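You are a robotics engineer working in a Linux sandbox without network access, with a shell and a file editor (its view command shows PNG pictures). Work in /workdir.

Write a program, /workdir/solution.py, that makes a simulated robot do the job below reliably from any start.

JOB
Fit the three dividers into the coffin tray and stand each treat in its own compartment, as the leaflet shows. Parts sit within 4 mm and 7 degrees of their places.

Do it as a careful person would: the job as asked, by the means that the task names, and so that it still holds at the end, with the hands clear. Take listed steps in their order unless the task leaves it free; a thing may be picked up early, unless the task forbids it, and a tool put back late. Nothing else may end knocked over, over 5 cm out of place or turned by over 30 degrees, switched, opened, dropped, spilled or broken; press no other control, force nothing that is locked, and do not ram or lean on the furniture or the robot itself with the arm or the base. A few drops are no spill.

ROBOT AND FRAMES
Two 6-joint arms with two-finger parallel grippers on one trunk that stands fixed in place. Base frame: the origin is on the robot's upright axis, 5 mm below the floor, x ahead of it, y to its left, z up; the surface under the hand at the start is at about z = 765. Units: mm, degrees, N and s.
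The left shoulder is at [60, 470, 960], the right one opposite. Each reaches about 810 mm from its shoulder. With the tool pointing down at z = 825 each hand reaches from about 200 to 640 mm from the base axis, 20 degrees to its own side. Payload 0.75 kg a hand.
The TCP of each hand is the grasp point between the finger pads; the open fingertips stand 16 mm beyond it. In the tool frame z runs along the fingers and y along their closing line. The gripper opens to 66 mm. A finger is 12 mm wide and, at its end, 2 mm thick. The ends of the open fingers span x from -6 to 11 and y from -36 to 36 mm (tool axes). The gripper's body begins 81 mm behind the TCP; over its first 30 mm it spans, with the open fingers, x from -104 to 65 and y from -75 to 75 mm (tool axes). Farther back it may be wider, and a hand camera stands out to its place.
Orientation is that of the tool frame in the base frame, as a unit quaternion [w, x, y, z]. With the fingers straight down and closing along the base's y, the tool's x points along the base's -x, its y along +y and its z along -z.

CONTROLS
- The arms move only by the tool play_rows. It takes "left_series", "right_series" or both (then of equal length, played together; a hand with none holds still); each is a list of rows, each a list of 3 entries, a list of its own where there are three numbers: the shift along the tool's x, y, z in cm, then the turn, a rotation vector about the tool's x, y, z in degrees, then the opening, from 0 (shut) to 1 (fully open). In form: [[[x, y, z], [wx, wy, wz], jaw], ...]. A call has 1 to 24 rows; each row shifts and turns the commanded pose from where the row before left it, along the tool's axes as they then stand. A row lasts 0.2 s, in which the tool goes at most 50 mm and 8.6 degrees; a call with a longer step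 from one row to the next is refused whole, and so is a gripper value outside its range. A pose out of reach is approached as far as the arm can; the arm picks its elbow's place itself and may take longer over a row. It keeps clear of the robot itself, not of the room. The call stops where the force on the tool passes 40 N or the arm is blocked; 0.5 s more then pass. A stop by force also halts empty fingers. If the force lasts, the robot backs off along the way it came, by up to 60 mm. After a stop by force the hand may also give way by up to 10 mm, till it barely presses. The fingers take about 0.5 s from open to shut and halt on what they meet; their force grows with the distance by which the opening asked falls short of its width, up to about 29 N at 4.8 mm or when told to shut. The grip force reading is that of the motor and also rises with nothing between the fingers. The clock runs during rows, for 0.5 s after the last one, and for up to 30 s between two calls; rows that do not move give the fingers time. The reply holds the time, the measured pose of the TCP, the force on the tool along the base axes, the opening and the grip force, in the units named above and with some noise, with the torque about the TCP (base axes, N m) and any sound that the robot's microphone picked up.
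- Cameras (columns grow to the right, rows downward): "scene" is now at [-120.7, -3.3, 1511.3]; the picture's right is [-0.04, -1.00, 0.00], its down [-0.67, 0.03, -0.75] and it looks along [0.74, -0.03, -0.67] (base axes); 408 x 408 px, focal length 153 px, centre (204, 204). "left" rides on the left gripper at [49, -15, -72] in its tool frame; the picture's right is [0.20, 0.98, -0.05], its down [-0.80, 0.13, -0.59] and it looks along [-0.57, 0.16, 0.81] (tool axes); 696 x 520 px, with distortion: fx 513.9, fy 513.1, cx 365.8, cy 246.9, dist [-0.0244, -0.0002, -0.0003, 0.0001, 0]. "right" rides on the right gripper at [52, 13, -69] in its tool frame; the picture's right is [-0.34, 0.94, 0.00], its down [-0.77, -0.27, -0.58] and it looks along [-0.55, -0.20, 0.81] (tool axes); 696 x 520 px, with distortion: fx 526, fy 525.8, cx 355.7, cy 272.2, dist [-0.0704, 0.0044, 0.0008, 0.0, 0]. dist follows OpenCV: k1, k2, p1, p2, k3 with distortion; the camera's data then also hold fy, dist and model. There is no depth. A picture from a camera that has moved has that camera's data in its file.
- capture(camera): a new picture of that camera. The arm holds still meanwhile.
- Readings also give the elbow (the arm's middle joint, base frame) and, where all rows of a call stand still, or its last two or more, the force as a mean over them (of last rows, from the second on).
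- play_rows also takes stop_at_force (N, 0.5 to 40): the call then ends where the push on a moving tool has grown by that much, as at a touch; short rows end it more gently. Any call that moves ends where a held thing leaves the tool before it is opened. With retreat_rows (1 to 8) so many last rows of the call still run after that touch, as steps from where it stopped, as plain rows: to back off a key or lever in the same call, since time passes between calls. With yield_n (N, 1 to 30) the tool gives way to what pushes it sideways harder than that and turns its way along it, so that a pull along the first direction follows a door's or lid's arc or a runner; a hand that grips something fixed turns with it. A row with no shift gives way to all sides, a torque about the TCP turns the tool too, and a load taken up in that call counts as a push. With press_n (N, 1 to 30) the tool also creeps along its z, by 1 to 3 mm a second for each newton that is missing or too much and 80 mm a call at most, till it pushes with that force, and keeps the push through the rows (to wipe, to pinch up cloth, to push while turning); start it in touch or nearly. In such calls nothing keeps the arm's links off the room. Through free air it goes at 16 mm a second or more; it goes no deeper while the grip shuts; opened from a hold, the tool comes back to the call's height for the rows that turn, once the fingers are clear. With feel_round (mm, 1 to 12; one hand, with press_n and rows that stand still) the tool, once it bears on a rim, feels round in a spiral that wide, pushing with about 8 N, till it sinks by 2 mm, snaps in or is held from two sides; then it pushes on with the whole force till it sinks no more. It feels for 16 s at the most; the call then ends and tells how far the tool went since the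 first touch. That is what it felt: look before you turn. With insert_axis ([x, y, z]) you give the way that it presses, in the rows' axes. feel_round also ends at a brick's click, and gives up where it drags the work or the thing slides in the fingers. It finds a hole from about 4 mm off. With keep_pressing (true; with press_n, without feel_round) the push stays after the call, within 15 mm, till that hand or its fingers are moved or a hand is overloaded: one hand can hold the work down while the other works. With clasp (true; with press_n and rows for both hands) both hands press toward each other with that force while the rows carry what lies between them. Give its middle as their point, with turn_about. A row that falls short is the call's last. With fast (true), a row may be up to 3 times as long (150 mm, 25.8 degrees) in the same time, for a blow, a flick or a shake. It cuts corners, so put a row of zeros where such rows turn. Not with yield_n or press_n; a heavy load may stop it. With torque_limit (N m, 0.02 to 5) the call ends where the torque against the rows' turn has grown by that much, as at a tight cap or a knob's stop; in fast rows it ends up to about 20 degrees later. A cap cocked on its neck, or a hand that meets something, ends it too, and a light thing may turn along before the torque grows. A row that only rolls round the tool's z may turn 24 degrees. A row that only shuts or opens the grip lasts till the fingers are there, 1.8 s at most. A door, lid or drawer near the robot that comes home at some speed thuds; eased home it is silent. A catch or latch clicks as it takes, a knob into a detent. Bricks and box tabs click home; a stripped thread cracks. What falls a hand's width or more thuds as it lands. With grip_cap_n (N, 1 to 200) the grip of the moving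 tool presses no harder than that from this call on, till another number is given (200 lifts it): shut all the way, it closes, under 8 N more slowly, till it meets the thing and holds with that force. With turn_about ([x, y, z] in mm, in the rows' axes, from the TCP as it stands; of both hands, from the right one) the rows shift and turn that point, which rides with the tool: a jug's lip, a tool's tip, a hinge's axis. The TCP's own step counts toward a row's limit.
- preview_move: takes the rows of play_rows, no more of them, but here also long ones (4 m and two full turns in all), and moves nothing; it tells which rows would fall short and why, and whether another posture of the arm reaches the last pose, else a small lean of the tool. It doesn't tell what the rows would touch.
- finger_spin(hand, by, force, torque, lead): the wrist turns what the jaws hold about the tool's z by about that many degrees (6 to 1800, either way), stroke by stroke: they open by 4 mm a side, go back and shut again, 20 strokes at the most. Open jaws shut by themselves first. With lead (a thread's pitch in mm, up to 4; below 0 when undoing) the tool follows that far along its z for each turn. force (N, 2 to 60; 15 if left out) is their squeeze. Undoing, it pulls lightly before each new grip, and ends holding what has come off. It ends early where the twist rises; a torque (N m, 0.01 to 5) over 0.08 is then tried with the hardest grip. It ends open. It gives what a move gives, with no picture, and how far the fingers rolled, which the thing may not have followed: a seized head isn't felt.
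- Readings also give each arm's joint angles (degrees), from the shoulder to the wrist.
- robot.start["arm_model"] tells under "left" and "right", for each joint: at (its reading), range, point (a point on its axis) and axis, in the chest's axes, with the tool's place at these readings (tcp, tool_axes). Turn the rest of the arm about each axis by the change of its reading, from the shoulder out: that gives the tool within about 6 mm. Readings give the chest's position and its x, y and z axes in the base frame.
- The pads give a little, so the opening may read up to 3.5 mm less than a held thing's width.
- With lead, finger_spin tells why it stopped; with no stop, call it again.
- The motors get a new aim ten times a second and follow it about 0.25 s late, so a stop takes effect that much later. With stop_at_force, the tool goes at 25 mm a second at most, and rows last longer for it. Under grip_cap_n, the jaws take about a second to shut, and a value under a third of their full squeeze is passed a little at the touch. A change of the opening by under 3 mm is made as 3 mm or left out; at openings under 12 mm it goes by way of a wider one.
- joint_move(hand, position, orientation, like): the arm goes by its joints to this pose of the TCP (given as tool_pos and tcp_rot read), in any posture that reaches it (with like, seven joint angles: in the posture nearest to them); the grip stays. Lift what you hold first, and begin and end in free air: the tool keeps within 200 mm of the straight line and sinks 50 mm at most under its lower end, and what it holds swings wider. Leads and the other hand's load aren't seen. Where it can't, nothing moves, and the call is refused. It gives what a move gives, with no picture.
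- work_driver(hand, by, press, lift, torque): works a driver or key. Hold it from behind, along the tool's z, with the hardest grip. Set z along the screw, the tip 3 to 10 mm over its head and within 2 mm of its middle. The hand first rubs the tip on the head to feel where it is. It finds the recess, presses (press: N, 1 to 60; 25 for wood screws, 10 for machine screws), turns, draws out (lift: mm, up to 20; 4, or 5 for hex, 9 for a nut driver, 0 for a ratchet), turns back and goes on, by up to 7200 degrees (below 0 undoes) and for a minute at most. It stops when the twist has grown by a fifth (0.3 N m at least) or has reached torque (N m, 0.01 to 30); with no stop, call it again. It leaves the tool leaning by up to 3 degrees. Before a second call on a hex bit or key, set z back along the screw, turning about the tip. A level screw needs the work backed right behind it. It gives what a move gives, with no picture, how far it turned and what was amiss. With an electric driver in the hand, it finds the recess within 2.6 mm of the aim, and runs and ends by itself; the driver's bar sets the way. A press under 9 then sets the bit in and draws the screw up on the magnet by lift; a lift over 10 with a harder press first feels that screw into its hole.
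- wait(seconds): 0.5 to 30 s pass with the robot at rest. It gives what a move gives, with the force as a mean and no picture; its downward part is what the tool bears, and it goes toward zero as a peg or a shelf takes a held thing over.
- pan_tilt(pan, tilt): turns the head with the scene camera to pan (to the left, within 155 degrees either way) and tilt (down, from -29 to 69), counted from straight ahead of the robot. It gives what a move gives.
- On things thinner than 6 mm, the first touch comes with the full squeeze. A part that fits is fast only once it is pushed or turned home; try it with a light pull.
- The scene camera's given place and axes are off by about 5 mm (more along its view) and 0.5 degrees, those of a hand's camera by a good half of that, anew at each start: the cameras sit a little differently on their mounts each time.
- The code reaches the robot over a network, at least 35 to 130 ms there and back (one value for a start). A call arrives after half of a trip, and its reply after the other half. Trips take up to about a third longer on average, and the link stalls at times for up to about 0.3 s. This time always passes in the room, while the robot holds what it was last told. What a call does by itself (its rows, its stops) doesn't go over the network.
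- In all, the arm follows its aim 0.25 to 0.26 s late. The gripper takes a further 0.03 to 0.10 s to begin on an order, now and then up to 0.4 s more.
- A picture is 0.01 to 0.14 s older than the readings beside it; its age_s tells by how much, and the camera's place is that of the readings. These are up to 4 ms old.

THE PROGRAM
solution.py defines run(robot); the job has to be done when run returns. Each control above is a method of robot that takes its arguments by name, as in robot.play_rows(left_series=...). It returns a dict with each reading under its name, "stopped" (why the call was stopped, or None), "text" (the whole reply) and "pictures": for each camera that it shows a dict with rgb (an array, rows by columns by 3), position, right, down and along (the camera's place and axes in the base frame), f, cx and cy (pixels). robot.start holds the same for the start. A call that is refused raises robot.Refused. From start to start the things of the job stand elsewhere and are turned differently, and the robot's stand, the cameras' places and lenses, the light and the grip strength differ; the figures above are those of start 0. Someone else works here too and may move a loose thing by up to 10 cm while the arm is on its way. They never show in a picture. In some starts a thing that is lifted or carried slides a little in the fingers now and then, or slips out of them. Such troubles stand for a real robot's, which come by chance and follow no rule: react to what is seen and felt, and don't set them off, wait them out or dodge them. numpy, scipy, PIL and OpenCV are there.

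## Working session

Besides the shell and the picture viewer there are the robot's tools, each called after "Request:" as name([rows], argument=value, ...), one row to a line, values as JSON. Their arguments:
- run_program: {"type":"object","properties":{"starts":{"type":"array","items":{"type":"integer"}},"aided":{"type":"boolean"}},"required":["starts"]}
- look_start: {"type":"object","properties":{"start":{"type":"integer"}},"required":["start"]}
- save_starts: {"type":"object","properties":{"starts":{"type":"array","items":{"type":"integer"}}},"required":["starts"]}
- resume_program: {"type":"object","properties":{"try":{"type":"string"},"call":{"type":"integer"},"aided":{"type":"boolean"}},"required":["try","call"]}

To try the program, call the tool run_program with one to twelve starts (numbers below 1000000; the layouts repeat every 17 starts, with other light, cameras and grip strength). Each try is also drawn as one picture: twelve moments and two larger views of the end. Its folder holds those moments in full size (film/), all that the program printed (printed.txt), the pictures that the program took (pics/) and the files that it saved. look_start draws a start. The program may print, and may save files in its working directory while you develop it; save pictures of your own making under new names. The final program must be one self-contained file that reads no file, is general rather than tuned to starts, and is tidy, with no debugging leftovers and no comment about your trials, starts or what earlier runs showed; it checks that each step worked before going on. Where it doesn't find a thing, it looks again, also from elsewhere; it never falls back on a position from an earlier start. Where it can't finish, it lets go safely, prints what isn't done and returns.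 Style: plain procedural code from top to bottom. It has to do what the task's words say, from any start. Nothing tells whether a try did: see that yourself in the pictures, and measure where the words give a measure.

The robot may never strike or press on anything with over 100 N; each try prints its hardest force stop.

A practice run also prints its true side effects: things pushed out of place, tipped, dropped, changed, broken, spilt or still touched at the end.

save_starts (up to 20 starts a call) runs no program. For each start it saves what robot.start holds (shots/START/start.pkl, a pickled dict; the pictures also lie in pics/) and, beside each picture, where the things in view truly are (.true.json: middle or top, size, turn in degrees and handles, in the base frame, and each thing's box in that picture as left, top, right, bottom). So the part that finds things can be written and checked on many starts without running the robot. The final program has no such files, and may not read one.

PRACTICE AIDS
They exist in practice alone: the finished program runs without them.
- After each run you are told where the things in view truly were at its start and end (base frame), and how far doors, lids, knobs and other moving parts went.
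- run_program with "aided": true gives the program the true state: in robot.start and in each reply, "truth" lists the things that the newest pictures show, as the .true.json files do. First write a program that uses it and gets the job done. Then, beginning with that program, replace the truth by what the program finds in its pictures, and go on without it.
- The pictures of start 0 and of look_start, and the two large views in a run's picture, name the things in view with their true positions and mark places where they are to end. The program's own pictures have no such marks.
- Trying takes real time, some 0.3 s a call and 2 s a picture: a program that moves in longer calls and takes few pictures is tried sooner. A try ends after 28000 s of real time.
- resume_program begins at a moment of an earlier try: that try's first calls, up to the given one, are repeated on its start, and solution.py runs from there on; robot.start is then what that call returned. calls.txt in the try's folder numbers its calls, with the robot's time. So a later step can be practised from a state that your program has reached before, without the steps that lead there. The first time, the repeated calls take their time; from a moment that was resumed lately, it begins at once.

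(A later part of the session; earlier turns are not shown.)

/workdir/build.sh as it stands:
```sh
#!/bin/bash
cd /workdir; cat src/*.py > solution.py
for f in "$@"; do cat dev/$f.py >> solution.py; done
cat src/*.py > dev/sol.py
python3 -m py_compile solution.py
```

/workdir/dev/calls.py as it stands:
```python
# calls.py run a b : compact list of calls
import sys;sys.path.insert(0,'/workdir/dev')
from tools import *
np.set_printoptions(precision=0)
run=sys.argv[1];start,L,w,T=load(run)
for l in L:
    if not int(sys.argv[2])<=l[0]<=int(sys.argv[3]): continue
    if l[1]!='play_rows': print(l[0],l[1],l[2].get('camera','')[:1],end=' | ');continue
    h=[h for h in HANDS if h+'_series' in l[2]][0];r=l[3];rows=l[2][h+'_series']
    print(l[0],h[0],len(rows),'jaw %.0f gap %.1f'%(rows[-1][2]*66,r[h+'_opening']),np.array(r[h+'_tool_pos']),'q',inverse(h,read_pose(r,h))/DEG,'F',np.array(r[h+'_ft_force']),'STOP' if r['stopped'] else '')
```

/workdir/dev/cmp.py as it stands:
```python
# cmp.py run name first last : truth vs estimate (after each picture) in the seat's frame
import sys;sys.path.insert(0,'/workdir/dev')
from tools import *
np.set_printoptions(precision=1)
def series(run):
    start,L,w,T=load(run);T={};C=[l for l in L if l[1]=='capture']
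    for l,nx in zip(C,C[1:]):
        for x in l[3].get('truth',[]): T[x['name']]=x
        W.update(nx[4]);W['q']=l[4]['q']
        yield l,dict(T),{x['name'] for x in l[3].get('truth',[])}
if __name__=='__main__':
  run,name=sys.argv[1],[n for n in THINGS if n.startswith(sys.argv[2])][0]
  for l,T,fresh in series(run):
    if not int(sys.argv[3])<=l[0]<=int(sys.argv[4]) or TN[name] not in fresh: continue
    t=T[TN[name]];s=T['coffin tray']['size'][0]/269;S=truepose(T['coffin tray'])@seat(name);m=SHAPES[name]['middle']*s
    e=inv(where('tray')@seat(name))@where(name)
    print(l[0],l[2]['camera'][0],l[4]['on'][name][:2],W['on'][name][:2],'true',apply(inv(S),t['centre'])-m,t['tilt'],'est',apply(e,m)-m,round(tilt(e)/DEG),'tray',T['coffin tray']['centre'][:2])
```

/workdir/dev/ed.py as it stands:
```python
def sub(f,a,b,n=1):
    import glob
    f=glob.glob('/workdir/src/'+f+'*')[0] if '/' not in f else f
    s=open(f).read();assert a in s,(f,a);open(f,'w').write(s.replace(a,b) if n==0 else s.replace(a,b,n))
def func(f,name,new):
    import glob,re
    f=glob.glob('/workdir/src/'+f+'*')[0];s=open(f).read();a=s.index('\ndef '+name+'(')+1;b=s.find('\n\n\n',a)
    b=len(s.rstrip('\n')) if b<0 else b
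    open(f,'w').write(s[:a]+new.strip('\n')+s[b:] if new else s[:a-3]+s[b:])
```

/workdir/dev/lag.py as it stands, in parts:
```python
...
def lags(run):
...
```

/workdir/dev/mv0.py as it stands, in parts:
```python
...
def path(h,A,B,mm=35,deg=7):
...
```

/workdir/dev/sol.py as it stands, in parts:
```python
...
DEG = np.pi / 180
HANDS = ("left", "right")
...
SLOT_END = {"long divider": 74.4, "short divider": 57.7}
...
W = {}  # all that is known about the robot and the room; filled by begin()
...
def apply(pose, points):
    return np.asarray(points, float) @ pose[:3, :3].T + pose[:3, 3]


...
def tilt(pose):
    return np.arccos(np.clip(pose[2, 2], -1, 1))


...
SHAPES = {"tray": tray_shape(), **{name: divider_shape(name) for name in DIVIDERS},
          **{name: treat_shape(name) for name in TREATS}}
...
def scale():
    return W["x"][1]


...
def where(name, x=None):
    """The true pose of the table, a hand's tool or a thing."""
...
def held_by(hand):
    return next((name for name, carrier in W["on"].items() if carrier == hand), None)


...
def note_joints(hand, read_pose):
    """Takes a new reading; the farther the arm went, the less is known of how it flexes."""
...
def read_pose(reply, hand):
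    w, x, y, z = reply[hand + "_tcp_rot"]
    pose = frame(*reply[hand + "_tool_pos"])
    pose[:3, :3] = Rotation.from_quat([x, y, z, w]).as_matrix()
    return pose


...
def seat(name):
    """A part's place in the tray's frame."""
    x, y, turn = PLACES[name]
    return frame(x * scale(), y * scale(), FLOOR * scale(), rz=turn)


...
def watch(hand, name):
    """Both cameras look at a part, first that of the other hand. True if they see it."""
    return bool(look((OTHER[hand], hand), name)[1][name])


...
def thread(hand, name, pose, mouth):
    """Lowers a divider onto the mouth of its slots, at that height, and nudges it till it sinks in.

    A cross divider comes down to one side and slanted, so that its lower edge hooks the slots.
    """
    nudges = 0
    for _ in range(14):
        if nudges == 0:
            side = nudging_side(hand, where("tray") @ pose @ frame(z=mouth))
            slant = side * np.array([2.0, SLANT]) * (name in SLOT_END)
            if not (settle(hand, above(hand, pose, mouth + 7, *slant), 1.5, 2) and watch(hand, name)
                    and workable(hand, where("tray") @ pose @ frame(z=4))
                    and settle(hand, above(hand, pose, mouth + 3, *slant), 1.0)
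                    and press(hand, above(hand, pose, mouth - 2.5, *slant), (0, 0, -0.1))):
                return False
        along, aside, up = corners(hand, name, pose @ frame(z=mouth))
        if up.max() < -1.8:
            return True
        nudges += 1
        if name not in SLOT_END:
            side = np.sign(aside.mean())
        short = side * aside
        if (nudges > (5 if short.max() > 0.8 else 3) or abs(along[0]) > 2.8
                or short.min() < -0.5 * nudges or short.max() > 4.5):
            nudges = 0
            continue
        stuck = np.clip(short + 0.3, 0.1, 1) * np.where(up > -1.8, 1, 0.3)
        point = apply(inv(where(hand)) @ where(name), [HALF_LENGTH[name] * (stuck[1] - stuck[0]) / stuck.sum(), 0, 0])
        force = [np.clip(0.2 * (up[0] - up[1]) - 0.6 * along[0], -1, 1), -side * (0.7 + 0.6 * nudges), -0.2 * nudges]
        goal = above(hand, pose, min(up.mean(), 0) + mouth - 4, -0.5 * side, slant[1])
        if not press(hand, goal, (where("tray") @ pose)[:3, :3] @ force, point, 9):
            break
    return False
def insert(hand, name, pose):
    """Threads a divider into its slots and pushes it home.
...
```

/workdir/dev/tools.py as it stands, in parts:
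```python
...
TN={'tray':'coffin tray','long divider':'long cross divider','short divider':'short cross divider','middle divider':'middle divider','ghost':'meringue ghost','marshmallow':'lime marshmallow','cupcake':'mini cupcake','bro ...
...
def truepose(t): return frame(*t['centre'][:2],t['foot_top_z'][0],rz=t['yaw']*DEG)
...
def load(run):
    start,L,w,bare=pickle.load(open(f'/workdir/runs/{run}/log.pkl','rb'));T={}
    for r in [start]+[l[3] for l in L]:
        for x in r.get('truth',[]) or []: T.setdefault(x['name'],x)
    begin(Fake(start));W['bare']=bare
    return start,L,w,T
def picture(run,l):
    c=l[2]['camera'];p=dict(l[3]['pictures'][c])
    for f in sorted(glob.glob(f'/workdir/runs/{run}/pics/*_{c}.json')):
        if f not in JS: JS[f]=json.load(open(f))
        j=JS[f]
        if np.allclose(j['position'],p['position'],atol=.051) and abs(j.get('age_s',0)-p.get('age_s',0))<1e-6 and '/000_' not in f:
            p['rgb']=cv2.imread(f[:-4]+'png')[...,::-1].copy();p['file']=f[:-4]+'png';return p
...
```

```bash
cd /workdir && cp -r src bak/src_015; head -60 runs/015_start59/notes.txt; python3 dev/cmp.py 015_start59 sho 134 206
```

```text
#34 lon 0.9 l (180, 15, 24) tray
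#44 pick gap 3.7
#60 lon [-1.] [1.4 2. ] [0.6 0.1] @22
#63 lon [0.3] [-0.6  0. ] [-2.7 -1.5] @22
#66 lon [-0.2] [0.3 0.2] [-3.3 -4. ] @22
#70 lon [0.7] [-0.6  0.3] [8.4 9.9] @0
#73 lon [0.6] [-0.  -0.3] [ 0.2 -0.1] @0
#79 lon misfit 0.15
#83 sho 4.3 l (180, 0, 16) table
#94 pick gap 3.7
#113 sho misfit inf
#117 sho 0.2 r (180, -5, -16) tray
#127 pick gap 3.7
#145 sho [1.7] [4.1 4. ] [0.9 2. ] @22
#148 sho [0.9] [2.7 1.9] [0.2 0.1] @22
#151 sho [0.9] [1.7 1. ] [ 0.  -0.1] @22
#154 sho [0.5] [-0.1 -0.3] [-0.3 -3.2] @22
#162 sho [1.2] [3.2 3. ] [0.2 0.6] @22
#165 sho [-0.2] [-1.2 -1. ] [-1.1 -1.8] @22
#176 sho [0.6] [2.7 2.8] [0.3 0.2] @22
#179 sho [0.6] [2.5 2.1] [ 0.1 -0.1] @22
#182 sho [0.5] [1.4 1. ] [-0.1 -0.3] @22
#185 sho [0.6] [1.2 0.3] [-0.1 -0.5] @22
#188 sho [0.7] [ 0.4 -0.1] [-0.3 -0.6] @22
#199 sho [0.4] [3.6 3.8] [0.3 0.7] @22
#202 sho [-0.3] [2.2 1.6] [-0.  -0.2] @22
#205 sho [-0.1] [1.4 1.2] [-0.2 -0.3] @22
#224 sho [0.] [2.6 2.6] [0.3 0.1] @22
#227 sho [1.] [2.2 2. ] [0.1 0. ] @22
#230 sho [0.5] [-0.1 -0.1] [-0.3 -0.4] @22
#233 sho [0.5] [-0.4 -0.3] [-0.4 -0.5] @22
#243 sho [-0.4] [3.1 3. ] [0.1 0.1] @22
#246 sho [-0.3] [3.  2.9] [0.2 0.1] @22
#249 sho [-0.2] [2.1 1.9] [-0.1 -0.1] @22
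#252 sho [0.1] [0.4 0.8] [-0.3 -0.4] @22
#263 sho [0.3] [3.1 3. ] [0.3 0.4] @22
#266 sho [0.4] [1.7 2.2] [-0. -0.] @22
#269 sho [0.4] [0.7 1.2] [-0.2 -0.2] @22
#272 sho [0.4] [0.2 0.5] [-0.3 -0.3] @22
#283 sho [-0.] [2.9 3. ] [0.2 0.1] @22
#286 sho [0.1] [2.1 2.3] [0.2 0. ] @22
#304 sho [-0.9] [2.5 2.4] [0.1 0.2] @22
#307 sho [-0.8] [2.3 2.3] [0.1 0.2] @22
#310 sho [-0.5] [2.  1.6] [-0.  0.] @22
#313 sho [-0.1] [0.7 0.5] [-0.2 -0.1] @22
#322 sho [-0.3] [2.8 3.4] [0.2 0.3] @22
#325 sho [-0.2] [2.  1.9] [0.  0.1] @22
#328 sho [-0.3] [0.2 0.4] [-0.3 -0.1] @22
#331 sho [-0.2] [-0.2 -0. ] [-4.1 -4.1] @22
#335 sho [-0.5] [-0.8 -1.1] [7.7 7.5] @0
#338 sho [-0.7] [-1.2 -0.9] [-1.2 -0.8] @0
#344 sho misfit 0.16
#350 mid 3.3 l (180, -20, 16) tray
#361 pick gap 3.7
#378 mid [-0.6] [-0.  -0.4] [-2.2 -1.6] @29
#381 mid [-1.3] [2.9 3.4] [-3.7 -3.1] @29
#392 mid [-0.8] [-1.2 -0.4] [-3.7 -4.5] @13
#395 mid [-0.3] [-1.   0.3] [ 0.8 -0.3] @0
#401 mid misfit 0.13
#405 gho 4.6 r (60, -5, 0) table
134 r ri ri true [-0.6  0.3 42.5] 1 est [-0.7  0.4 42.2] 1 tray [469.0, -35.0]
137 l ri ri true [ 0.4 -0.7 28.5] 10 est [ 0.2  0.1 28.7] 10 tray [469.0, -35.0]
138 r ri ri true [ 0.4 -0.7 28.5] 10 est [ 0.2 -0.5 28.4] 10 tray [469.0, -35.0]
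144 l ri ri true [ 1.3  1.3 24.5] 11 est [ 1.2  1.2 24.4] 11 tray [469.0, -35.0]
145 r ri ri true [ 1.3  1.3 24.5] 11 est [ 1.4  1.3 23.9] 11 tray [469.0, -35.0]
147 l ri ri true [ 0.4 -0.7 23.5] 11 est [ 0.7 -0.7 22.8] 11 tray [469.0, -35.0]
148 r ri ri true [ 0.4 -0.7 23.5] 11 est [ 0.8 -0.7 22.8] 11 tray [469.0, -35.0]
150 l ri ri true [ 0.4 -1.7 22.5] 11 est [ 0.9 -1.5 22.4] 11 tray [469.0, -35.0]
151 r ri ri true [ 0.4 -1.7 22.5] 11 est [ 0.9 -1.6 22.4] 11 tray [469.0, -35.0]
153 l ri ri true [ 0.4 -1.7 21.5] 11 est [ 0.9 -3.3 21.1] 10 tray [469.0, -36.0]
154 r ri ri true [ 0.4 -1.7 21.5] 11 est [ 0.8 -2.9 20.7] 10 tray [469.0, -36.0]
157 l ri ri true [-0.6 -0.7 26.5] 10 est [-0.4 -1.6 26. ] 10 tray [469.0, -36.0]
158 r ri ri true [-0.6 -0.7 26.5] 10 est [-0.2 -1.3 25.9] 10 tray [469.0, -36.0]
161 l ri ri true [ 1.3  1.3 23.5] 10 est [ 1.4  0.2 23.1] 10 tray [469.0, -36.0]
162 r ri ri true [ 1.3  1.3 23.5] 10 est [ 1.3  0.6 22.8] 10 tray [469.0, -36.0]
164 l ri ri true [-0.5 -2.7 21.5] 11 est [ 0.  -3.  21.8] 10 tray [469.0, -36.0]
165 r ri ri true [-0.5 -2.7 21.5] 11 est [ 0.5 -2.8 22.6] 10 tray [469.0, -37.0]
168 l ri ri true [ 0.4  0.3 28.5] 10 est [ 0.8 -0.4 28.6] 10 tray [469.0, -37.0]
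169 r ri ri true [ 0.4  0.3 28.5] 10 est [ 0.7 -0.1 28.2] 10 tray [469.0, -37.0]
175 l ri ri true [-0.7  1.3 23.5] 10 est [ 0.4 -0.  23.1] 10 tray [469.0, -37.0]
176 r ri ri true [-0.7  1.3 23.5] 10 est [ 0.7 -0.  22.7] 10 tray [469.0, -37.0]
178 l ri ri true [-0.6  0.3 23.5] 11 est [ 0.8 -0.4 22.8] 11 tray [469.0, -37.0]
179 r ri ri true [-0.6  0.3 23.5] 11 est [ 0.7 -0.3 22.8] 11 tray [469.0, -37.0]
181 l ri ri true [-0.6 -0.7 22.5] 11 est [ 0.6 -1.8 22.5] 11 tray [469.0, -37.0]
182 r ri ri true [-0.6 -0.7 22.5] 11 est [ 0.4 -1.6 22.3] 11 tray [469.0, -37.0]
184 l ri ri true [-0.6 -1.7 22.5] 11 est [ 0.5 -2.1 22.3] 11 tray [469.0, -37.0]
185 r ri ri true [-0.6 -1.7 22.5] 11 est [ 0.5 -1.9 22.4] 11 tray [469.0, -37.0]
187 l ri ri true [-0.6 -1.7 22.5] 11 est [ 1.  -2.6 22.3] 10 tray [469.0, -37.0]
188 r ri ri true [-0.6 -1.7 22.5] 11 est [ 0.9 -2.5 22.1] 10 tray [469.0, -37.0]
191 l ri ri true [-1.7  1.2 29.5] 10 est [-1.1 -0.4 28.6] 10 tray [469.0, -38.0]
192 r ri ri true [-1.7  1.2 29.5] 10 est [-1.  -0.1 28.7] 10 tray [469.0, -38.0]
198 l ri ri true [-0.7  2.2 23.5] 10 est [ 0.3  0.7 23. ] 10 tray [469.0, -38.0]
199 r ri ri true [-0.7  2.2 23.5] 10 est [ 0.5  1.  23. ] 10 tray [469.0, -38.0]
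201 l ri ri true [-1.6  0.2 23.5] 11 est [-0.1 -0.9 22.3] 10 tray [469.0, -38.0]
202 r ri ri true [-1.6  0.2 23.5] 11 est [-0.3 -0.9 22.2] 10 tray [469.0, -38.0]
204 l ri ri true [-0.6 -0.8 22.5] 11 est [ 0.1 -1.5 22.2] 10 tray [469.0, -38.0]
205 r ri ri true [-0.6 -0.8 22.5] 11 est [-0.3 -1.3 22.1] 10 tray [469.0, -38.0]
```

```bash
cd /workdir && cat > dev/threads.py <<'EOF'
import sys,re,glob
for f in sorted(glob.glob('/workdir/runs/%s*/notes.txt'%sys.argv[1])):
    last=None;out='';pn=0
    for l in open(f):
        m=re.match(r'#(\d+) (\w+) \[(.*?)\] \[(.*?)\] \[(.*?)\] @(\d+)',l)
        if not m or m[2] not in sys.argv[2:]: continue
        n=int(m[1]);a,s,u=[[float(x) for x in m[i].split()] for i in (3,4,5)]
        if m[2]!=last: out+='\n%s %s'%(f.split('/')[-2][-2:],m[2]);last=m[2]
        elif n-pn>4: out+=' |'
        pn=n
        out+=' (%.1f,%.1f;%.1f,%.1f)'%(*s,*u) if m[6]!='0' else ' h%.0f'%max(u)
        if abs(a[0])>1.5: out+='a%.1f'%a[0]
    print(out[1:])
EOF
python3 dev/threads.py 015 lon sho | cut -c1-420; python3 dev/threads.py 015 mid
```

```text
51 lon (-2.7,-2.5;0.3,0.6) (-1.4,-1.6;0.1,0.4) (-0.2,-0.1;-0.2,0.1) (-0.1,-0.3;-4.7,-4.2) h10 h-0
51 sho (3.3,3.2;1.0,1.0) (0.7,0.8;-2.0,-2.3) h11 h0
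52 lon (1.0,1.9;1.2,0.1) (-0.5,-0.1;1.1,-0.0) (-1.4,0.1;0.6,-1.0) (-1.0,0.7;-3.1,-4.6) h4 h1
52 sho (0.7,0.3;-0.3,-0.1) (-0.3,-0.7;-1.1,0.1) (-0.1,-0.5;-4.3,-4.3) h9 h-0
53 lon (-3.1,-2.5;1.0,0.6) (0.4,0.3;0.2,-1.7) (-0.1,-0.0;-3.6,-3.6) h11 h1
53 sho (-2.9,-2.5;0.3,0.4) (-1.4,-1.8;0.2,0.2) (-1.2,-1.3;0.1,0.1) (-0.8,-0.9;0.1,-0.1) (-0.0,-0.5;-0.1,-0.2) | (2.0,1.4;-0.4,0.2) (0.7,0.1;-1.8,-2.5) (0.9,0.5;-3.8,-4.9) h9 h-0
54 lon (1.9,2.9;2.1,1.1)a-2.6 (0.4,0.2;-3.5,-2.0) h9 h0
54 sho (2.3,2.2;0.2,0.4) (2.2,2.3;0.3,0.5) (1.4,1.0;0.1,0.2) (1.1,0.3;0.1,-0.9) (-0.4,-0.0;-0.8,-4.1) | (3.1,3.5;1.1,1.2) (2.9,3.5;0.5,0.8) (2.0,0.2;0.3,-0.6) (0.7,0.4;0.0,-3.6) | (-1.3,0.0;-0.5,-0.4) (-0.9,-0.2;-3.5,-3.6) h9 h-0
55 lon (3.4,3.7;1.8,3.6)a1.9 (1.9,2.4;0.5,0.7) (1.3,1.0;0.3,0.4) (1.0,0.7;-3.7,-3.8) h11 h0
55 sho (-1.2,-1.3;0.6,-0.4) (-0.4,-0.5;-2.9,-2.9) h8 h0
56 lon (2.0,3.1;0.0,0.3) (-0.6,0.9;-0.4,-3.1) (0.4,1.3;-4.2,-5.1) h3 h0
56 sho (-2.3,-2.5;1.0,0.2) (-0.7,0.1;-3.7,-3.5) h12 h-0
57 lon (-2.9,-2.6;1.3,0.2) (-0.5,-0.8;-4.4,-4.4) h9 h-0
57 sho (2.5,2.7;0.9,-0.4) (1.6,1.8;0.4,-0.5) (1.5,1.4;0.4,-0.7) (1.1,0.8;0.4,-0.8) (0.1,0.4;-4.6,-5.8) h10 h-1
58 lon (2.0,1.7;0.8,0.2) (2.2,1.5;0.9,0.1) (0.3,0.5;-1.8,-4.1) h10 h1
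58 sho (2.9,3.3;0.9,1.6) (1.3,2.0;0.7,0.8) (0.9,1.0;-3.6,-3.7) h12 h0
59 lon (1.4,2.0;0.6,0.1) (-0.6,0.0;-2.7,-1.5) (0.3,0.2;-3.3,-4.0) h10 h0
59 sho (4.1,4.0;0.9,2.0)a1.7 (2.7,1.9;0.2,0.1) (1.7,1.0;0.0,-0.1) (-0.1,-0.3;-0.3,-3.2) | (3.2,3.0;0.2,0.6) (-1.2,-1.0;-1.1,-1.8) | (2.7,2.8;0.3,0.2) (2.5,2.1;0.1,-0.1) (1.4,1.0;-0.1,-0.3) (1.2,0.3;-0.1,-0.5) (0.4,-0.1;-0.3,-0.6) | (3.6,3.8;0.3,0.7) (2.2,1.6;-0.0,-0.2) (1.4,1.2;-0.2,-0.3) | (2.6,2.6;0.3,0.1) (2.2,2.0;0.1,0.0) (-0.1,-0.1;-0.3,-0.4) (-0.4,-0.3;-0.4,-0.5) | (3.1,3.0;0.1,0.1) (3.0,2.9;0.2,0.1) (2.1,1.9;-
60 lon (1.5,2.0;2.0,1.4)a-1.9 (0.5,0.3;0.4,0.2) (0.3,0.6;-3.9,-3.9) h7 h0
60 sho (3.2,2.9;0.5,0.2) (0.7,1.0;-0.1,-0.2) (0.2,0.2;-4.9,-4.6) h9 h-0
61 lon (-3.2,-2.5;0.8,0.8) (-0.7,-0.2;-3.6,-3.2) h5 h0
61 sho (4.5,3.9;1.6,1.3) | (1.6,2.1;2.0,0.9)a-2.3 (-0.1,0.5;0.9,-0.8) (0.5,0.7;-1.6,-3.3) (0.7,1.0;-3.1,-3.1) h9 h0
62 lon (-2.8,-2.5;0.6,0.5) (-0.3,-0.4;-2.9,-3.3) h11 h0
62 sho (2.7,2.9;0.6,0.6) (2.4,2.6;0.4,0.5) (1.0,1.4;0.1,0.3) (0.1,0.3;-4.2,-4.4) h10 h0
51 mid (0.3,0.3;-1.1,-1.6) (-2.2,-2.0;-5.0,-5.1) | (0.8,0.7;-0.4,-0.6) (-1.0,-0.1;-3.6,-3.0) h1
52 mid (-0.6,-0.9;-2.8,-0.1) (4.4,4.1;-4.1,-4.4) | (0.6,-0.0;-2.3,-2.5) h0
53 mid (-0.4,-0.4;-4.2,-5.0) | (-0.0,-0.2;-2.5,-3.3) h-0
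54 mid (0.6,-0.0;-3.3,-1.9) | (0.3,0.4;-0.9,-0.5) (-0.9,-0.8;-0.5,-0.7) (0.3,1.0;-5.7,-4.4) h2 h1
55 mid (0.6,0.2;-4.0,-3.2) | (-0.7,0.3;-0.7,-1.4) (1.2,0.9;-0.7,-2.1) (-1.6,-1.5;-12.2,-11.4) h1
56 mid (-1.6,-1.3;-4.9,-5.2) | (-1.3,-1.7;-5.4,-2.3) h1
57 mid (0.8,-0.1;-2.6,-2.0) | (-0.7,-0.9;-3.9,-2.6) h3a-2.6 h2a-2.9 h2a-3.0 h2a-2.9
58 mid (0.9,1.7;-2.7,-3.0) | (0.8,2.1;0.1,0.5) (-2.0,-1.3;-6.6,-6.5) h1
59 mid (-0.0,-0.4;-2.2,-1.6) (2.9,3.4;-3.7,-3.1) | (-1.2,-0.4;-3.7,-4.5) h1
60 mid (-0.9,-1.0;-5.1,-5.6) | (-0.2,-0.7;-0.6,-1.4) (0.8,0.9;-3.8,-4.0) h0
61 mid (-0.4,0.2;-2.3,-3.1) | (0.2,0.5;-1.5,-1.7) (-1.9,-1.1;-5.2,-4.2) h1
62 mid (-0.8,-0.6;-1.8,-1.7) (0.2,1.4;-7.1,-6.4)a1.6 | (-0.8,-1.1;-3.5,-2.6) h1
```

```bash
cd /workdir && cat > /tmp/e.py <<'EOF'
import sys;sys.path.insert(0,'/workdir/dev')
from ed import *
sub('80','''        if name not in SLOT_END:
            side = np.sign(aside.mean())
        short = side * aside
        if (nudges > (5 if short.max() > 0.8 else 3) or abs(along[0]) > 2.8
                or short.min() < -0.5 * nudges or short.max() > 4.5):
''','''        if name not in SLOT_END:
            side = np.clip(aside.mean() / 2, -0.6, 0.6)
        short = np.sign(side) * aside
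        passed = short.min() < -1.8 or (short.max() < -0.9 and up.min() > -0.8)
        if nudges > 6 or passed or short.max() > 5 or abs(along[0]) > 2.8:
''')
sub('80','for _ in range(14):','for _ in range(16):')
EOF
python3 /tmp/e.py; grep -v '@' runs/015_start57/notes.txt | tail -32; python3 dev/cmp.py 015_start57 mid 195 215;  python3 dev/cmp.py 015_start57 cup 400 470
```

```text
#137 mid 6.8 l (0, -20, 16) table
#149 pick gap 4.3
#172 mid misfit inf
#176 mid 1.2 r (180, 25, 32) tray
#186 pick gap 4.3
#226 mid misfit 0.65
#230 gho 4.4 r (30, 0, 0) table
#240 gho 4.4 r (255, 0, 0) table
#251 pick gap 31.9
#277 gho misfit inf
#281 gho 0.9 l (75, 30, 0) tray
#293 pick gap 31.8
#314 gho misfit 0.40
#318 mar 3.7 r (300, 0, 0) table
#328 pick gap 31.0
#350 mar misfit inf
#355 mar 0.2 l (0, 15, 0) tray
#366 pick gap 29.5
#387 mar misfit 0.33
#391 cup 4.3 r (285, 25, 0) tray
#400 pick gap 34.0
#434 cup 5.5 l (180, 40, 0) tray
#445 pick gap 36.8
#473 bro 1.3 r (90, 25, 0) tray
#484 pick gap 35.2
#521 bro 1.3 l (75, 25, 0) tray
#531 pick gap 34.8
#553 bro misfit 0.24
#557 pum 0.0 r (300, 0, 0) tray
#568 pick gap 35.9
#600 pum 0.0 r (315, 0, 0) tray
#611 pick gap 36.8
195 r ri ri true [-0.1 -0.3 40.1] 0 est [-0.8 -1.  39. ] 0 tray [495.0, -15.0]
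199 l ri ri true [ 1.3  1.4 30.1] 0 est [ 0.9  0.2 29.4] 0 tray [495.0, -15.0]
200 r ri ri true [ 1.3  1.4 30.1] 0 est [ 0.7  0.2 29.7] 0 tray [495.0, -15.0]
203 l ri ri true [-0.1 -0.3 20.1] 1 est [-0.2 -1.1 19.4] 0 tray [495.0, -15.0]
204 r ri ri true [-0.1 -0.3 20.1] 1 est [-0.1 -1.2 19.4] 0 tray [495.0, -15.0]
207 l ri ri true [-0.1 -0.3 12.1] 1 est [ 0.5 -0.9 12. ] 0 tray [495.0, -16.0]
208 r ri ri true [-0.1 -0.3 12.1] 1 est [-0.5 -0.8 12.1] 0 tray [495.0, -16.0]
210 l ri ri true [-0.1 -0.3  1.1] 1 est [-0.7 -0.9  1. ] 0 tray [495.0, -16.0]
211 r ri ri true [-0.1 -0.3  1.1] 1 est [-2.9 -1.2  1.7] 1 tray [495.0, -16.0]
213 l ri ri true [-0.1 -0.3  0.1] 1 est [-2.6 -1.4  0.8] 0 tray [495.0, -16.0]
214 r ri ri true [-0.1 -0.3  0.1] 1 est [-3.  -1.8  0.6] 0 tray [495.0, -16.0]
407 l ri ri true [-2.4  0.4 43.8] 0 est [-2.5 -0.  46. ] 0 tray [495.0, -16.0]
408 r ri ri true [-2.4  0.4 43.8] 0 est [-3.5  0.1 43.8] 1 tray [495.0, -16.0]
413 l ri ri true [-2.4  0.4  7.8] 2 est [-3.4  0.1  7.3] 0 tray [495.0, -16.0]
414 r ri tr true [-2.4  0.4  7.8] 2 est [-0.6  1.  -0. ] 0 tray [495.0, -16.0]
429 l tr tr true [-3.6  3.2 -0.2] 0 est [-0.6  1.  -0. ] 0 tray [495.0, -16.0]
430 r tr tr true [-3.6  3.2 -0.2] 0 est [-4.4  2.8  0.5] 0 tray [495.0, -16.0]
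434 r tr tr true [-3.6  3.2 -0.2] 0 est [-4.5  2.8  0.6] 0 tray [495.0, -16.0]
438 l tr tr true [-3.6  3.2 -0.2] 0 est [-4.6  2.7  0.5] 0 tray [495.0, -16.0]
440 l tr le true [-3.6  3.2 -0.2] 0 est [ -6.4 -12.7  26.1] 1 tray [495.0, -16.0]
449 r le le true [ 0.7  0.6 41.8] 0 est [ 0.2 -0.1 41.7] 0 tray [495.0, -16.0]
450 l le le true [ 0.7  0.6 41.8] 0 est [-0.1  0.6 41.4] 0 tray [495.0, -16.0]
455 r le le true [1.6 1.  6.8] 0 est [1.3 1.5 6.5] 0 tray [495.0, -16.0]
456 l le tr true [1.6 1.  6.8] 0 est [-0.9  0.3  0. ] 0 tray [495.0, -16.0]
465 r tr tr true [-1.1 -0.1 -0.2] 0 est [-0.9  0.3  0. ] 0 tray [495.0, -16.0]
466 l tr tr true [-1.1 -0.1 -0.2] 0 est [-2.7 -0.3 -0.2] 0 tray [495.0, -16.0]
470 r tr tr true [-1.1 -0.1 -0.2] 0 est [-2.3 -0.3 -0.1] 0 tray [495.0, -16.0]
```

```bash
cd /workdir && cat > dev/lowering.py <<'EOF'
# lowering.py run a b : load position (by joints) in the seat frame per call, with the state of the capture before
import sys;sys.path.insert(0,'/workdir/dev')
from tools import *
np.set_printoptions(precision=1)
run=sys.argv[1];start,L,w,T=load(run);a,b=int(sys.argv[2]),int(sys.argv[3])
C=[l for l in L if l[1]=='capture' and l[0]<=a][-2:]
W.update(pickle.loads(pickle.dumps(C[0][4])));h=C[1][2]['camera'];name=held_by(h);pics={l[2]['camera']:picture(run,l) for l in C}
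W['robot'].capture=lambda camera:{'pictures':pics};watch(h,name)
m=SHAPES[name]['middle']*scale()
for l in L:
    if a-3<l[0]<=b and l[1]=='play_rows':
        r=l[3];note_joints(h,read_pose(r,h));e=inv(where('tray')@seat(name))@where(name);rows=l[2][h+'_series']
        print(l[0],len(rows),'gap %.1f'%r[h+'_opening'],apply(e,m)-m,'tilt %.1f'%(tilt(e)/DEG),'F',np.array(r[h+'_ft_force']),'y axis',(inv(where('tray'))@where(h))[:2,1])
for l in L:
    if l[0]>b and l[1]=='capture':
        T={x['name']:x for x in l[3]['truth']}
        if TN[name] in T and 'coffin tray' in T: print(l[0],'true',apply(inv(truepose(T['coffin tray'])@seat(name)),T[TN[name]]['centre'])-m);break
EOF
./build.sh hooks trace; python3 dev/lowering.py 015_start57 414 428; python3 dev/calls.py 015_start57 496 517 | cut -c1-40 | tr '\n' ' '; echo;  python3 dev/cmp.py 015_start57 bro 490 518; python3 dev/cmp.py 015_start57 pum 575 640
```

```text
412 2 gap 34.0 [-3.2  0.2  7.6] tilt 0.6 F [ 1.2  0.7 -0.4] y axis [ 0.3 -1. ]
415 2 gap 34.0 [-2.9  1.6  7.3] tilt 0.6 F [-1.8 -2.1 -0.9] y axis [ 0.3 -1. ]
416 2 gap 34.0 [-3.3  1.8  7.4] tilt 0.7 F [ 0.9 -0.2  0.1] y axis [ 0.3 -1. ]
417 2 gap 34.0 [-3.3  1.8  7.4] tilt 0.7 F [-2.5 -1.6  0.9] y axis [ 0.3 -1. ]
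418 2 gap 34.0 [-3.3  1.8  7.4] tilt 0.7 F [-2.1 -1.8  0. ] y axis [ 0.3 -1. ]
419 5 gap 34.0 [-3.5  0.4  0.3] tilt 0.5 F [-4.6 -3.4  2. ] y axis [ 0.3 -1. ]
420 2 gap 34.0 [-1.   1.2  0.2] tilt 0.3 F [ 7.7  7.6 -1.3] y axis [ 0.3 -1. ]
421 2 gap 34.0 [-0.9  1.1  0.2] tilt 0.3 F [ 8.5  7.3 -2.1] y axis [ 0.3 -1. ]
422 2 gap 34.0 [-1.2 -0.5  0.3] tilt 0.4 F [ 7.8  6.5 -2.4] y axis [ 0.3 -1. ]
423 2 gap 34.0 [-0.9 -0.6  0.1] tilt 0.3 F [ 7.7  7.  -2.1] y axis [ 0.3 -1. ]
424 4 gap 34.0 [-0.6  1.  -0.3] tilt 0.3 F [ 0.4  1.3 -0.2] y axis [ 0.3 -1. ]
425 3 gap 34.0 [-4.3  2.8  6.4] tilt 1.1 F [-5.  -4.1  0.7] y axis [ 0.3 -1. ]
426 3 gap 47.1 [-5.6  3.3  6.7] tilt 1.4 F [4.1 4.  0.2] y axis [ 0.3 -1. ]
427 14 gap 47.1 [12.1  8.9 77.7] tilt 1.7 F [ 7.9  7.5 -0.9] y axis [ 0.3 -1. ]
428 2 gap 66.0 [11.8  9.7 76.5] tilt 1.9 F [5.2 3.1 0.6] y axis [ 0.3 -1. ]
429 true [-3.6  3.2 -0.3]
496 capture r | 497 r 2 jaw 0 gap 36.1 [ 498 r 2 jaw 0 gap 36.1 [466.   5. 800.]  499 r 2 jaw 0 gap 36.1 [465.   3. 799.]  500 r 2 jaw 0 gap 36.1 [465.   3. 799.]  501 r 5 jaw 0 gap 36.1 [466.   4. 799.]  502 r 2 jaw 0 gap 36.1 [466.   3. 799.]  503 r 2 jaw 0 gap 36.1 [466.   3. 799.]  504 r 2 jaw 0 gap 36.1 [466.   3. 799.]  505 r 2 jaw 0 gap 36.1 [466.   3. 799.]  506 r 5 jaw 0 gap 36.1 [466.   4. 799.]  507 r 2 jaw 0 gap 36.1 [465.   3. 799.]  508 r 2 jaw 0 gap 36.1 [464.   2. 799.]  509 r 2 jaw 0 gap 36.1 [464.   2. 799.]  510 r 2 jaw 0 gap 36.1 [464.   2. 799.]  511 r 4 jaw 0 gap 36.1 [465.   4. 798.]  512 r 3 jaw 0 gap 36.1 [467.   6. 802.]  513 r 3 jaw 52 gap 52.0 [467.   5. 802.] 514 r 14 jaw 52 gap 52.0 [451.   2. 872. 515 r 2 jaw 66 gap 66.0 [451.   2. 872.] 516 capture l | 517 capture r |  
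490 r ri ri true [ 0.1  7.1 42. ] 0 est [-0.1  6.9 43.3] 1 tray [495.0, -16.0]
495 l ri ri true [-2.   1.9  4. ] 1 est [-1.6  2.1  5. ] 0 tray [495.0, -16.0]
496 r ri tr true [-2.   1.9  4. ] 1 est [-1.3  0.2 -0. ] 0 tray [495.0, -16.0]
516 l tr tr true [-5.7  0.3 -0. ] 0 est [-1.3  0.2 -0. ] 0 tray [495.0, -16.0]
517 r tr tr true [-5.7  0.3 -0. ] 0 est [-5.9  1.1  0.6] 0 tray [495.0, -16.0]
578 l ri ri true [0.8 0.1 5.6] 0 est [-0.1  0.9  4.4] 0 tray [495.0, -16.0]
579 r ri tr true [0.8 0.1 5.6] 0 est [ 0.5 -0.1 -0. ] 0 tray [495.0, -16.0]
594 l tr tr true [-2.7  0.7  0.6] 0 est [ 0.5 -0.1 -0. ] 0 tray [495.0, -16.0]
595 r tr tr true [-2.8  0.7  0.6] 0 est [-3.1  0.9 -0.3] 0 tray [495.0, -16.0]
600 r tr tr true [-2.8  0.7  0.6] 0 est [-2.8  1.  -0.6] 0 tray [495.0, -16.0]
604 r tr tr true [-2.8  0.7  0.6] 0 est [-2.9  1.1 -0.5] 0 tray [495.0, -16.0]
606 r tr ri true [-2.8  0.7  0.6] 0 est [-6.6  2.9 34.5] 1 tray [495.0, -16.0]
615 l ri ri true [ 0.4  1.  40.6] 0 est [-0.6  1.2 39.6] 0 tray [495.0, -16.0]
616 r ri ri true [ 0.4  1.  40.6] 0 est [ 0.6  1.7 38.9] 1 tray [495.0, -16.0]
621 l ri ri true [-1.4  0.2  9.6] 1 est [-1.5  1.3  8.1] 0 tray [495.0, -16.0]
622 r ri tr true [-1.4  0.2  9.6] 1 est [0.4 0.2 0. ] 0 tray [495.0, -16.0]
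637 l tr tr true [-1.4  0.2  0.6] 0 est [0.4 0.2 0. ] 0 tray [495.0, -16.0]
638 r tr tr true [-1.4  0.2  0.6] 0 est [-2.6  1.   0. ] 0 tray [495.0, -16.0]
```

```bash
cd /workdir && cat dev/lag.py; python3 dev/lag.py 015_start57 r 404 428
```

```text
# lag.py run hand a b: aim - q per call
import sys;sys.path.insert(0,'/workdir/dev')
from tools import *
def lags(run):
    start,L,w,T=load(run);aim=dict(W['aim']);out=[]
    for l in L:
        if l[1]!='play_rows': continue
        h=[h for h in HANDS if h+'_series' in l[2]][0];r=l[3];rows=l[2][h+'_series'];a0=inverse(h,aim[h]);path=[a0]
        for s in rows: aim[h]=aim[h]@frame(*np.array(s[0])*10,*np.array(s[1])*DEG);path.append(inverse(h,aim[h]))
        q0=W['q'][h];q=W['q'][h]=inverse(h,read_pose(r,h))
        cut=bool(r['stopped'] or 'out of reach' in r['text'])
        out.append(dict(n=l[0],h=h,q=q,dq=q-q0,lag=inverse(h,aim[h])-inverse(h,resting_aim(h)),cut=cut,rows=len(rows),path=np.array(path),r=r))
        if cut: aim[h]=resting_aim(h)
    return out,w
if __name__=='__main__':
    out,w=lags(sys.argv[1])
    for o in out:
        if o['h'][0]==sys.argv[2] and int(sys.argv[3])<=o['n']<=int(sys.argv[4]) and abs(o['dq']).max()>.1*DEG: print(o['n'],o['rows'],'dq',(o['dq']/DEG).round(1),'lag',o['lag']/DEG,'CUT'*o['cut'])
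    print({h:(w['play'][h]/DEG,w['sag'][h]/DEG) for h in HANDS})
409 4 dq [ 0.  -0.4  4.7  0.7 -4.7 -1.9] lag [-0.25 -1.96  1.84  0.68 -0.49 -0.96] 
410 2 dq [-0.   0.  -0.1  0.2  0.5 -0.1] lag [-0.29 -2.21  2.19  0.64 -0.99 -1.14] 
411 5 dq [-0.1  1.4  0.8  0.8 -3.1 -1.7] lag [-0.27 -0.59  2.34  0.64 -0.75 -0.85] 
412 2 dq [-0.1  0.2 -0.2  0.4  0.4 -0.3] lag [-0.21 -1.78  2.71  0.35 -1.24 -0.69] 
415 2 dq [-0.  -0.   0.1 -0.4 -0.2  0.1] lag [ 0.06 -0.87  1.99  0.12 -0.91 -0.27] 
416 2 dq [ 0.  -0.   0.1 -0.  -0.2  0.1] lag [ 0.08 -1.1   1.94  0.28 -0.8  -0.45] 
419 5 dq [ 0.   0.8 -0.3  0.3 -0.1 -0.3] lag [ 0.03 -0.71  2.45  0.21 -1.06 -0.68] 
420 2 dq [-0.  -0.4  0.7 -0.5 -0.1  0.1] lag [-0.13 -2.09  2.53  0.41 -1.02 -0.61] 
421 2 dq [-0.  -0.2  0.4  0.2 -0.3 -0.1] lag [-0.01 -2.03  2.26  0.61 -0.7  -0.8 ] 
422 2 dq [-0.  -0.   0.1  0.5  0.1 -0.1] lag [ 0.02 -2.11  2.3   0.13 -0.75 -0.46] 
423 2 dq [ 0.  -0.   0.  -0.2  0.1  0.1] lag [-0.   -2.1   2.3  -0.09 -0.84 -0.4 ] 
424 4 dq [-0.   0.1 -0.1 -0.3 -0.1 -0.2] lag [ 0.01 -1.65  2.62  0.25 -1.2  -0.71] 
425 3 dq [-0.  -0.1 -1.   0.   0.2  0. ] lag [ 0.08 -0.63  1.71  0.21 -0.94 -0.5 ] 
426 3 dq [ 0.   0.1 -0.1  0.  -0.3  0.1] lag [ 0.05 -0.69  1.82  0.19 -0.61 -0.64] 
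427 14 dq [-1.3 -9.   3.9 -0.6  5.   0.5] lag [-0.12 -1.93  1.89  0.05 -0.37 -0.36] 
428 2 dq [ 0.  -0.   0.3 -0.2 -0.5  0.2] lag [-0.15 -1.91  1.63  0.26  0.16 -0.51] 
{'left': (array([0.27, 0.84, 0.22, 0.07, 0.03, 0.07]), array([-0.14, -0.  ,  0.28, -0.15, -0.15,  0.23])), 'right': (array([0.26, 0.6 , 0.51, 0.04, 0.03, 0.17]), array([-0.08,  0.7 , -0.7 ,  0.  ,  0.49,  0.01]))}
```

```bash
cd /workdir && python3 dev/lag.py 015_start57 r 1 405 | awk 'NR%3==0' | cut -c1-100
```

```text
8 20 dq [-47.3 -68.6  65.8  -1.4  12.9  -2.5] lag [-0.27 -0.13  0.37  0.03 -0.07 -0.33] 
28 15 dq [-26.6  -5.7   5.6  17.6  -1.3 -96.5] lag [-0.31 -0.45  0.36 -0.02  0.22 -0.46] 
77 19 dq [-31.4 -57.5  35.4 -47.9  41.8  79.3] lag [-0.5  -0.36  0.55  0.19 -0.13  0.15] 
151 24 dq [  28.9   51.7  -27.4   48.7  -23.9 -103.5] lag [ 0.38  0.48 -0.48  0.25  0.07 -0.64] 
181 5 dq [-1.1  5.4 -5.4  1.1 -0.5 -2. ] lag [-0.1   0.76 -1.13 -0.16  0.77  0.1 ] 
185 4 dq [ 0.   0.1 -0.2 -0.6  0.1  0.7] lag [-0.2   0.28 -0.07  0.6  -0.3  -0.53] 
192 2 dq [-0.   0.5 -0.4  0.1  0.6  0. ] lag [ 0.39  0.6  -0.77 -0.08  0.15  0.68] 
197 2 dq [ 0.   0.2 -0.6 -0.2  0.2  0.2] lag [ 0.08  0.66 -0.92 -0.02  0.62  0.25] 
202 2 dq [-0.   0.  -0.1  0.5 -0.5 -0.3] lag [ 0.   -0.94 -0.85 -0.27  0.47  0.08] 
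209 6 dq [-0.1  1.2  0.   0.6 -1.  -0.8] lag [-0.32  0.27  0.81  0.05 -0.18 -0.2 ] 
218 6 dq [-0.2 -0.5  1.4  1.3 -1.5 -1.2] lag [-0.55  2.15  1.7  -0.22  1.13 -0.59] 
224 2 dq [-0.   0.   0.   0.1  0.1 -0.2] lag [-0.37 -1.25  0.63  0.02 -0.13  0.28] 
232 3 dq [-0.3  0.5 -0.5 -0.1 -0.  -2. ] lag [-0.59  0.25 -0.43  0.17  0.28 -0.83] 
238 3 dq [ 0.6 -0.2  0.3  0.1 -0.2  2.7] lag [ 0.18 -0.58  0.38 -0.07  0.01  0.02] 
246 2 dq [-0.  -0.  -0.  -0.1 -0.2  0. ] lag [-0.44  0.21 -0.27  0.19 -0.09 -0.19] 
249 2 dq [-0.1  0.   0.2 -0.1 -0.3 -0.1] lag [-0.4  -0.29  0.24  0.13  0.43 -0.62] 
252 24 dq [ 18.5   1.5 -11.7   0.1  14.7 -79.7] lag [-0.14  0.23 -0.18  0.29 -0.21 -0.78] 
260 24 dq [ 0.   1.1  0.2 -0.1 -1.5 26.9] lag [ 0.01 -0.2   1.38 -0.09 -0.57  0.52] 
263 6 dq [-0.   1.4  2.  -0.  -3.8 -0.1] lag [ 0.13  0.25  0.9  -0.   -0.13  0.28] 
268 2 dq [ 0.   0.1 -0.1  0.   0.1  0. ] lag [ 0.42 -0.31  0.62 -0.1  -0.24  0.5 ] 
272 3 dq [-0.   0.1 -0.2 -0.1  0.4 -0.1] lag [ 0.08 -0.47  0.66  0.06 -0.58  0.29] 
275 2 dq [-0.   0.  -0.7  0.   0.5 -0. ] lag [ 0.17 -1.69  1.13  0.02 -0.87  0.16] 
295 21 dq [ 30.3  63.6 -49.6  41.8 -36.6 -70.6] lag [ 0.43 -0.03  0.73  0.55 -0.43 -0.94] 
320 12 dq [ 3.3  1.7 -2.2 -0.1  0.5 40.8] lag [ 0.12 -0.33  0.53  0.09 -0.38  0.03] 
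326 7 dq [-0.1  4.2  1.3 -0.3 -5.5  0.1] lag [ 0.06 -0.    1.12 -0.   -0.45  0.1 ] 
329 24 dq [   8.7   15.3  -27.6    0.3   14.5 -140.1] lag [ 0.32  0.03  0.09 -0.    0.02 -0.52] 
337 2 dq [ 0.1 -0.   0.  -0.1 -0.1  0.1] lag [ 0.35 -1.27  2.07 -0.02 -1.03  0.  ] 
342 3 dq [-0.1  0.3  0.1  0.2  0.3 -0.2] lag [-0.23 -0.27  1.39  0.15 -0.23 -0.25] 
345 3 dq [-0.  -0.  -0.3  0.  -0.1 -0. ] lag [ 0.06 -0.67  0.99 -0.05 -0.51  0.01] 
348 2 dq [-0.1 -0.2 -0.1  0.1 -0.2  0. ] lag [-0.07 -1.78  1.28 -0.23 -0.65  0.17] 
368 23 dq [ 69.1  61.2 -59.4 -25.5 -19.5  57.9] lag [ 0.35 -0.01  0.66 -0.31 -0.58  0.49] 
395 6 dq [-3.   0.9  4.4 -1.8 -5.9 -0.1] lag [-0.13 -0.12  1.05 -0.4  -0.12  0.29] 
399 4 dq [-0.2  0.1  0.2 -0.2 -0.1  0.3] lag [ 0.2  -0.11  0.6   0.06  0.05  0.05] 
402 24 dq [  -6.8   32.5  -58.    23.2    0.2 -108.2] lag [-0.21 -0.44  1.51  0.08 -0.86 -0.64] 
```

```bash
cd /workdir && cat > dev/drift.py <<'EOF'
import sys;sys.path.insert(0,'/workdir/dev')
from lag import *
np.set_printoptions(precision=1)
for run in sys.argv[1:]:
    out,w=lags(run)
    for h in HANDS:
        o=[x for x in out if x['h']==h]
        print(run[-2:],h[0],' '.join('%d:%s'%(o[i]['n'],np.median([x['lag'][[1,2]] for x in o[i:i+25]],0)/DEG) for i in range(0,len(o)-10,25)))
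EOF
python3 dev/drift.py $(cd runs; ls -d 015*)
```

```text
51 l 1:[ 0.3 -0.3] 54:[ 0.4 -0.2] 103:[-0.3  0.2] 148:[ 0.5 -0.1] 223:[ 0.7 -0.3] 266:[0.1 0. ]
51 r 2:[ 0.4 -0.3] 187:[0.3 0.1] 284:[ 0.1 -0. ] 322:[ 0.2 -0. ] 362:[ 0.6 -0.3]
52 l 1:[ 0.4 -0.6] 193:[ 0.  -0.3] 231:[-0.6  0.4] 262:[ 0.5 -0.8] 326:[-0.1 -0.6] 391:[-0.4 -0.2]
52 r 2:[ 0.2 -0.2] 57:[0.2 0.2] 104:[-0.3  0.2] 147:[0.2 0.2] 239:[0.2 0.2] 340:[0.1 0.1] 413:[-0.2  0.2]
53 l 1:[ 0.4 -0.4] 191:[0.3 0.2] 236:[-0.2  0.5] 277:[-0.5  0.6] 314:[-0.   0.3] 385:[-0.2  0.6] 424:[-0.   0.5]
53 r 2:[ 0.5 -0.3] 56:[-0.2  0.2] 103:[0.6 0.2] 156:[ 0.6 -0.1] 274:[ 0.8 -0.4] 377:[ 0.5 -0. ] 448:[ 0.  -0.4] 516:[ 0.  -0.6]
54 l 1:[ 0.5 -0.2] 56:[0.5 0.3] 101:[0.8 0. ] 217:[ 0.5 -0.2]
54 r 2:[ 0.2 -0.3] 123:[0.4 0.4] 180:[-0.   0.2] 252:[0.1 0.2] 297:[0.4 0.2] 336:[ 0. -0.] 373:[0.  0.1] 409:[-0.3  0.2] 449:[-0.4  0.1]
55 l 1:[ 0.4 -0.1] 69:[0.5 0.1] 158:[ 0.3 -0.3] 243:[ 0.4 -0.1]
55 r 2:[ 0.2 -0.3] 53:[0.4 0.3] 127:[ 0.4 -0.2] 199:[0.3 0.1] 271:[ 0.5 -0.1] 320:[-0.2  0.2] 360:[-0.3  0.2] 400:[-0.   0.2] 437:[-0.   0.1] 474:[0.1 0.1]
56 l 1:[ 0.2 -0.3] 186:[0.1 0. ] 227:[0.2 0.1] 266:[-0.1  0.4] 337:[0.1 0.2]
56 r 2:[ 0.4 -0.3] 56:[0.2 0.3] 97:[-0.3  0.4] 142:[0.  0.5] 257:[0.6 0.2] 313:[-0.2  0.7] 382:[0.5 0.3]
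57 l 1:[0.5 0.1] 56:[0.6 0.1] 99:[0.7 0.1] 146:[-0.  -0.1] 256:[ 0.9 -0.4] 315:[ 0.7 -0.3] 383:[ 0.6 -0.4] 461:[ 0.7 -0.3] 546:[-0.  -0.2]
57 r 2:[ 0.3 -0.3] 184:[ 0.3 -0.3] 233:[-0.1  0.3] 269:[-0.3  0.9] 337:[-0.4  1. ] 403:[-1.  2.] 469:[-0.8  1.9] 504:[-1.2  1.1] 568:[-1.4  1.5] 603:[-0.7  1.5]
58 l 1:[0.5 0. ] 56:[ 0.4 -0. ] 101:[0.2 0.3] 181:[0.2 0.3] 263:[0.1 0.6] 349:[0.3 0.4]
58 r 2:[ 0.3 -0.2] 132:[ 0.4 -0.6] 225:[ 0.7 -0.4] 262:[ 0.5 -0.7] 326:[ 0.3 -0.3] 363:[-0.1 -0.5] 401:[ 0.8 -1.1]
59 l 1:[ 0.4 -0.5] 56:[ 0.2 -0.5] 101:[ 0.6 -0.7] 359:[ 0.8 -0.7] 402:[ 0.6 -0.3] 500:[ 0.5 -0.5]
59 r 2:[ 0.3 -0.1] 127:[0.3 0.4] 174:[0.4 0.3] 225:[0.4 0.8] 278:[0.2 0.6] 329:[ 0.3 -0. ] 420:[0.3 0.1] 485:[ 0.5 -0.3] 523:[ 0.4 -0.3] 561:[ 0.6 -0.1] 599:[ 0.6 -0.1]
60 l 1:[0.4 0. ] 56:[-0.1  0.5] 97:[ 0.2 -0.2] 180:[-0.1 -0.4] 295:[ 0.4 -0.4]
60 r 2:[ 0.4 -0.2] 133:[0.5 0.1] 214:[ 0.3 -0.2] 259:[ 0.1 -0.1] 297:[-0.  -0.3] 332:[ 0.2 -0.3] 370:[ 0.1 -0.6] 405:[ 0.6 -0.4] 443:[ 0.6 -0.3] 485:[ 0.3 -0.3]
61 l 1:[ 0.4 -0.5] 56:[-0.8  0.3] 101:[ 0.3 -0.2] 147:[ 0.4 -0.3] 189:[ 0.2 -0.2] 263:[ 0.2 -0.1] 302:[0.1 0.2] 374:[ 0.3 -0.1] 411:[0.  0.3] 449:[ 0.3 -0.4] 519:[ 0.2 -0.3]
61 r 2:[ 0.3 -0.1] 202:[ 0.2 -0.2] 275:[-0.1 -0.1] 341:[ 0.4 -0.3] 482:[ 0.3 -0.2] 551:[-0.2  0.1]
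62 l 1:[ 0.4 -0.4] 188:[-0.1 -0.2] 224:[0.4 0.3] 263:[0.5 0.2] 301:[-0.2  0.3] 339:[ 0.5 -0.2]
62 r 2:[ 0.4 -0.2] 56:[ 0.6 -0.1] 101:[ 0.7 -0.2] 144:[ 0.4 -0.1] 288:[ 0.4 -0. ]
```

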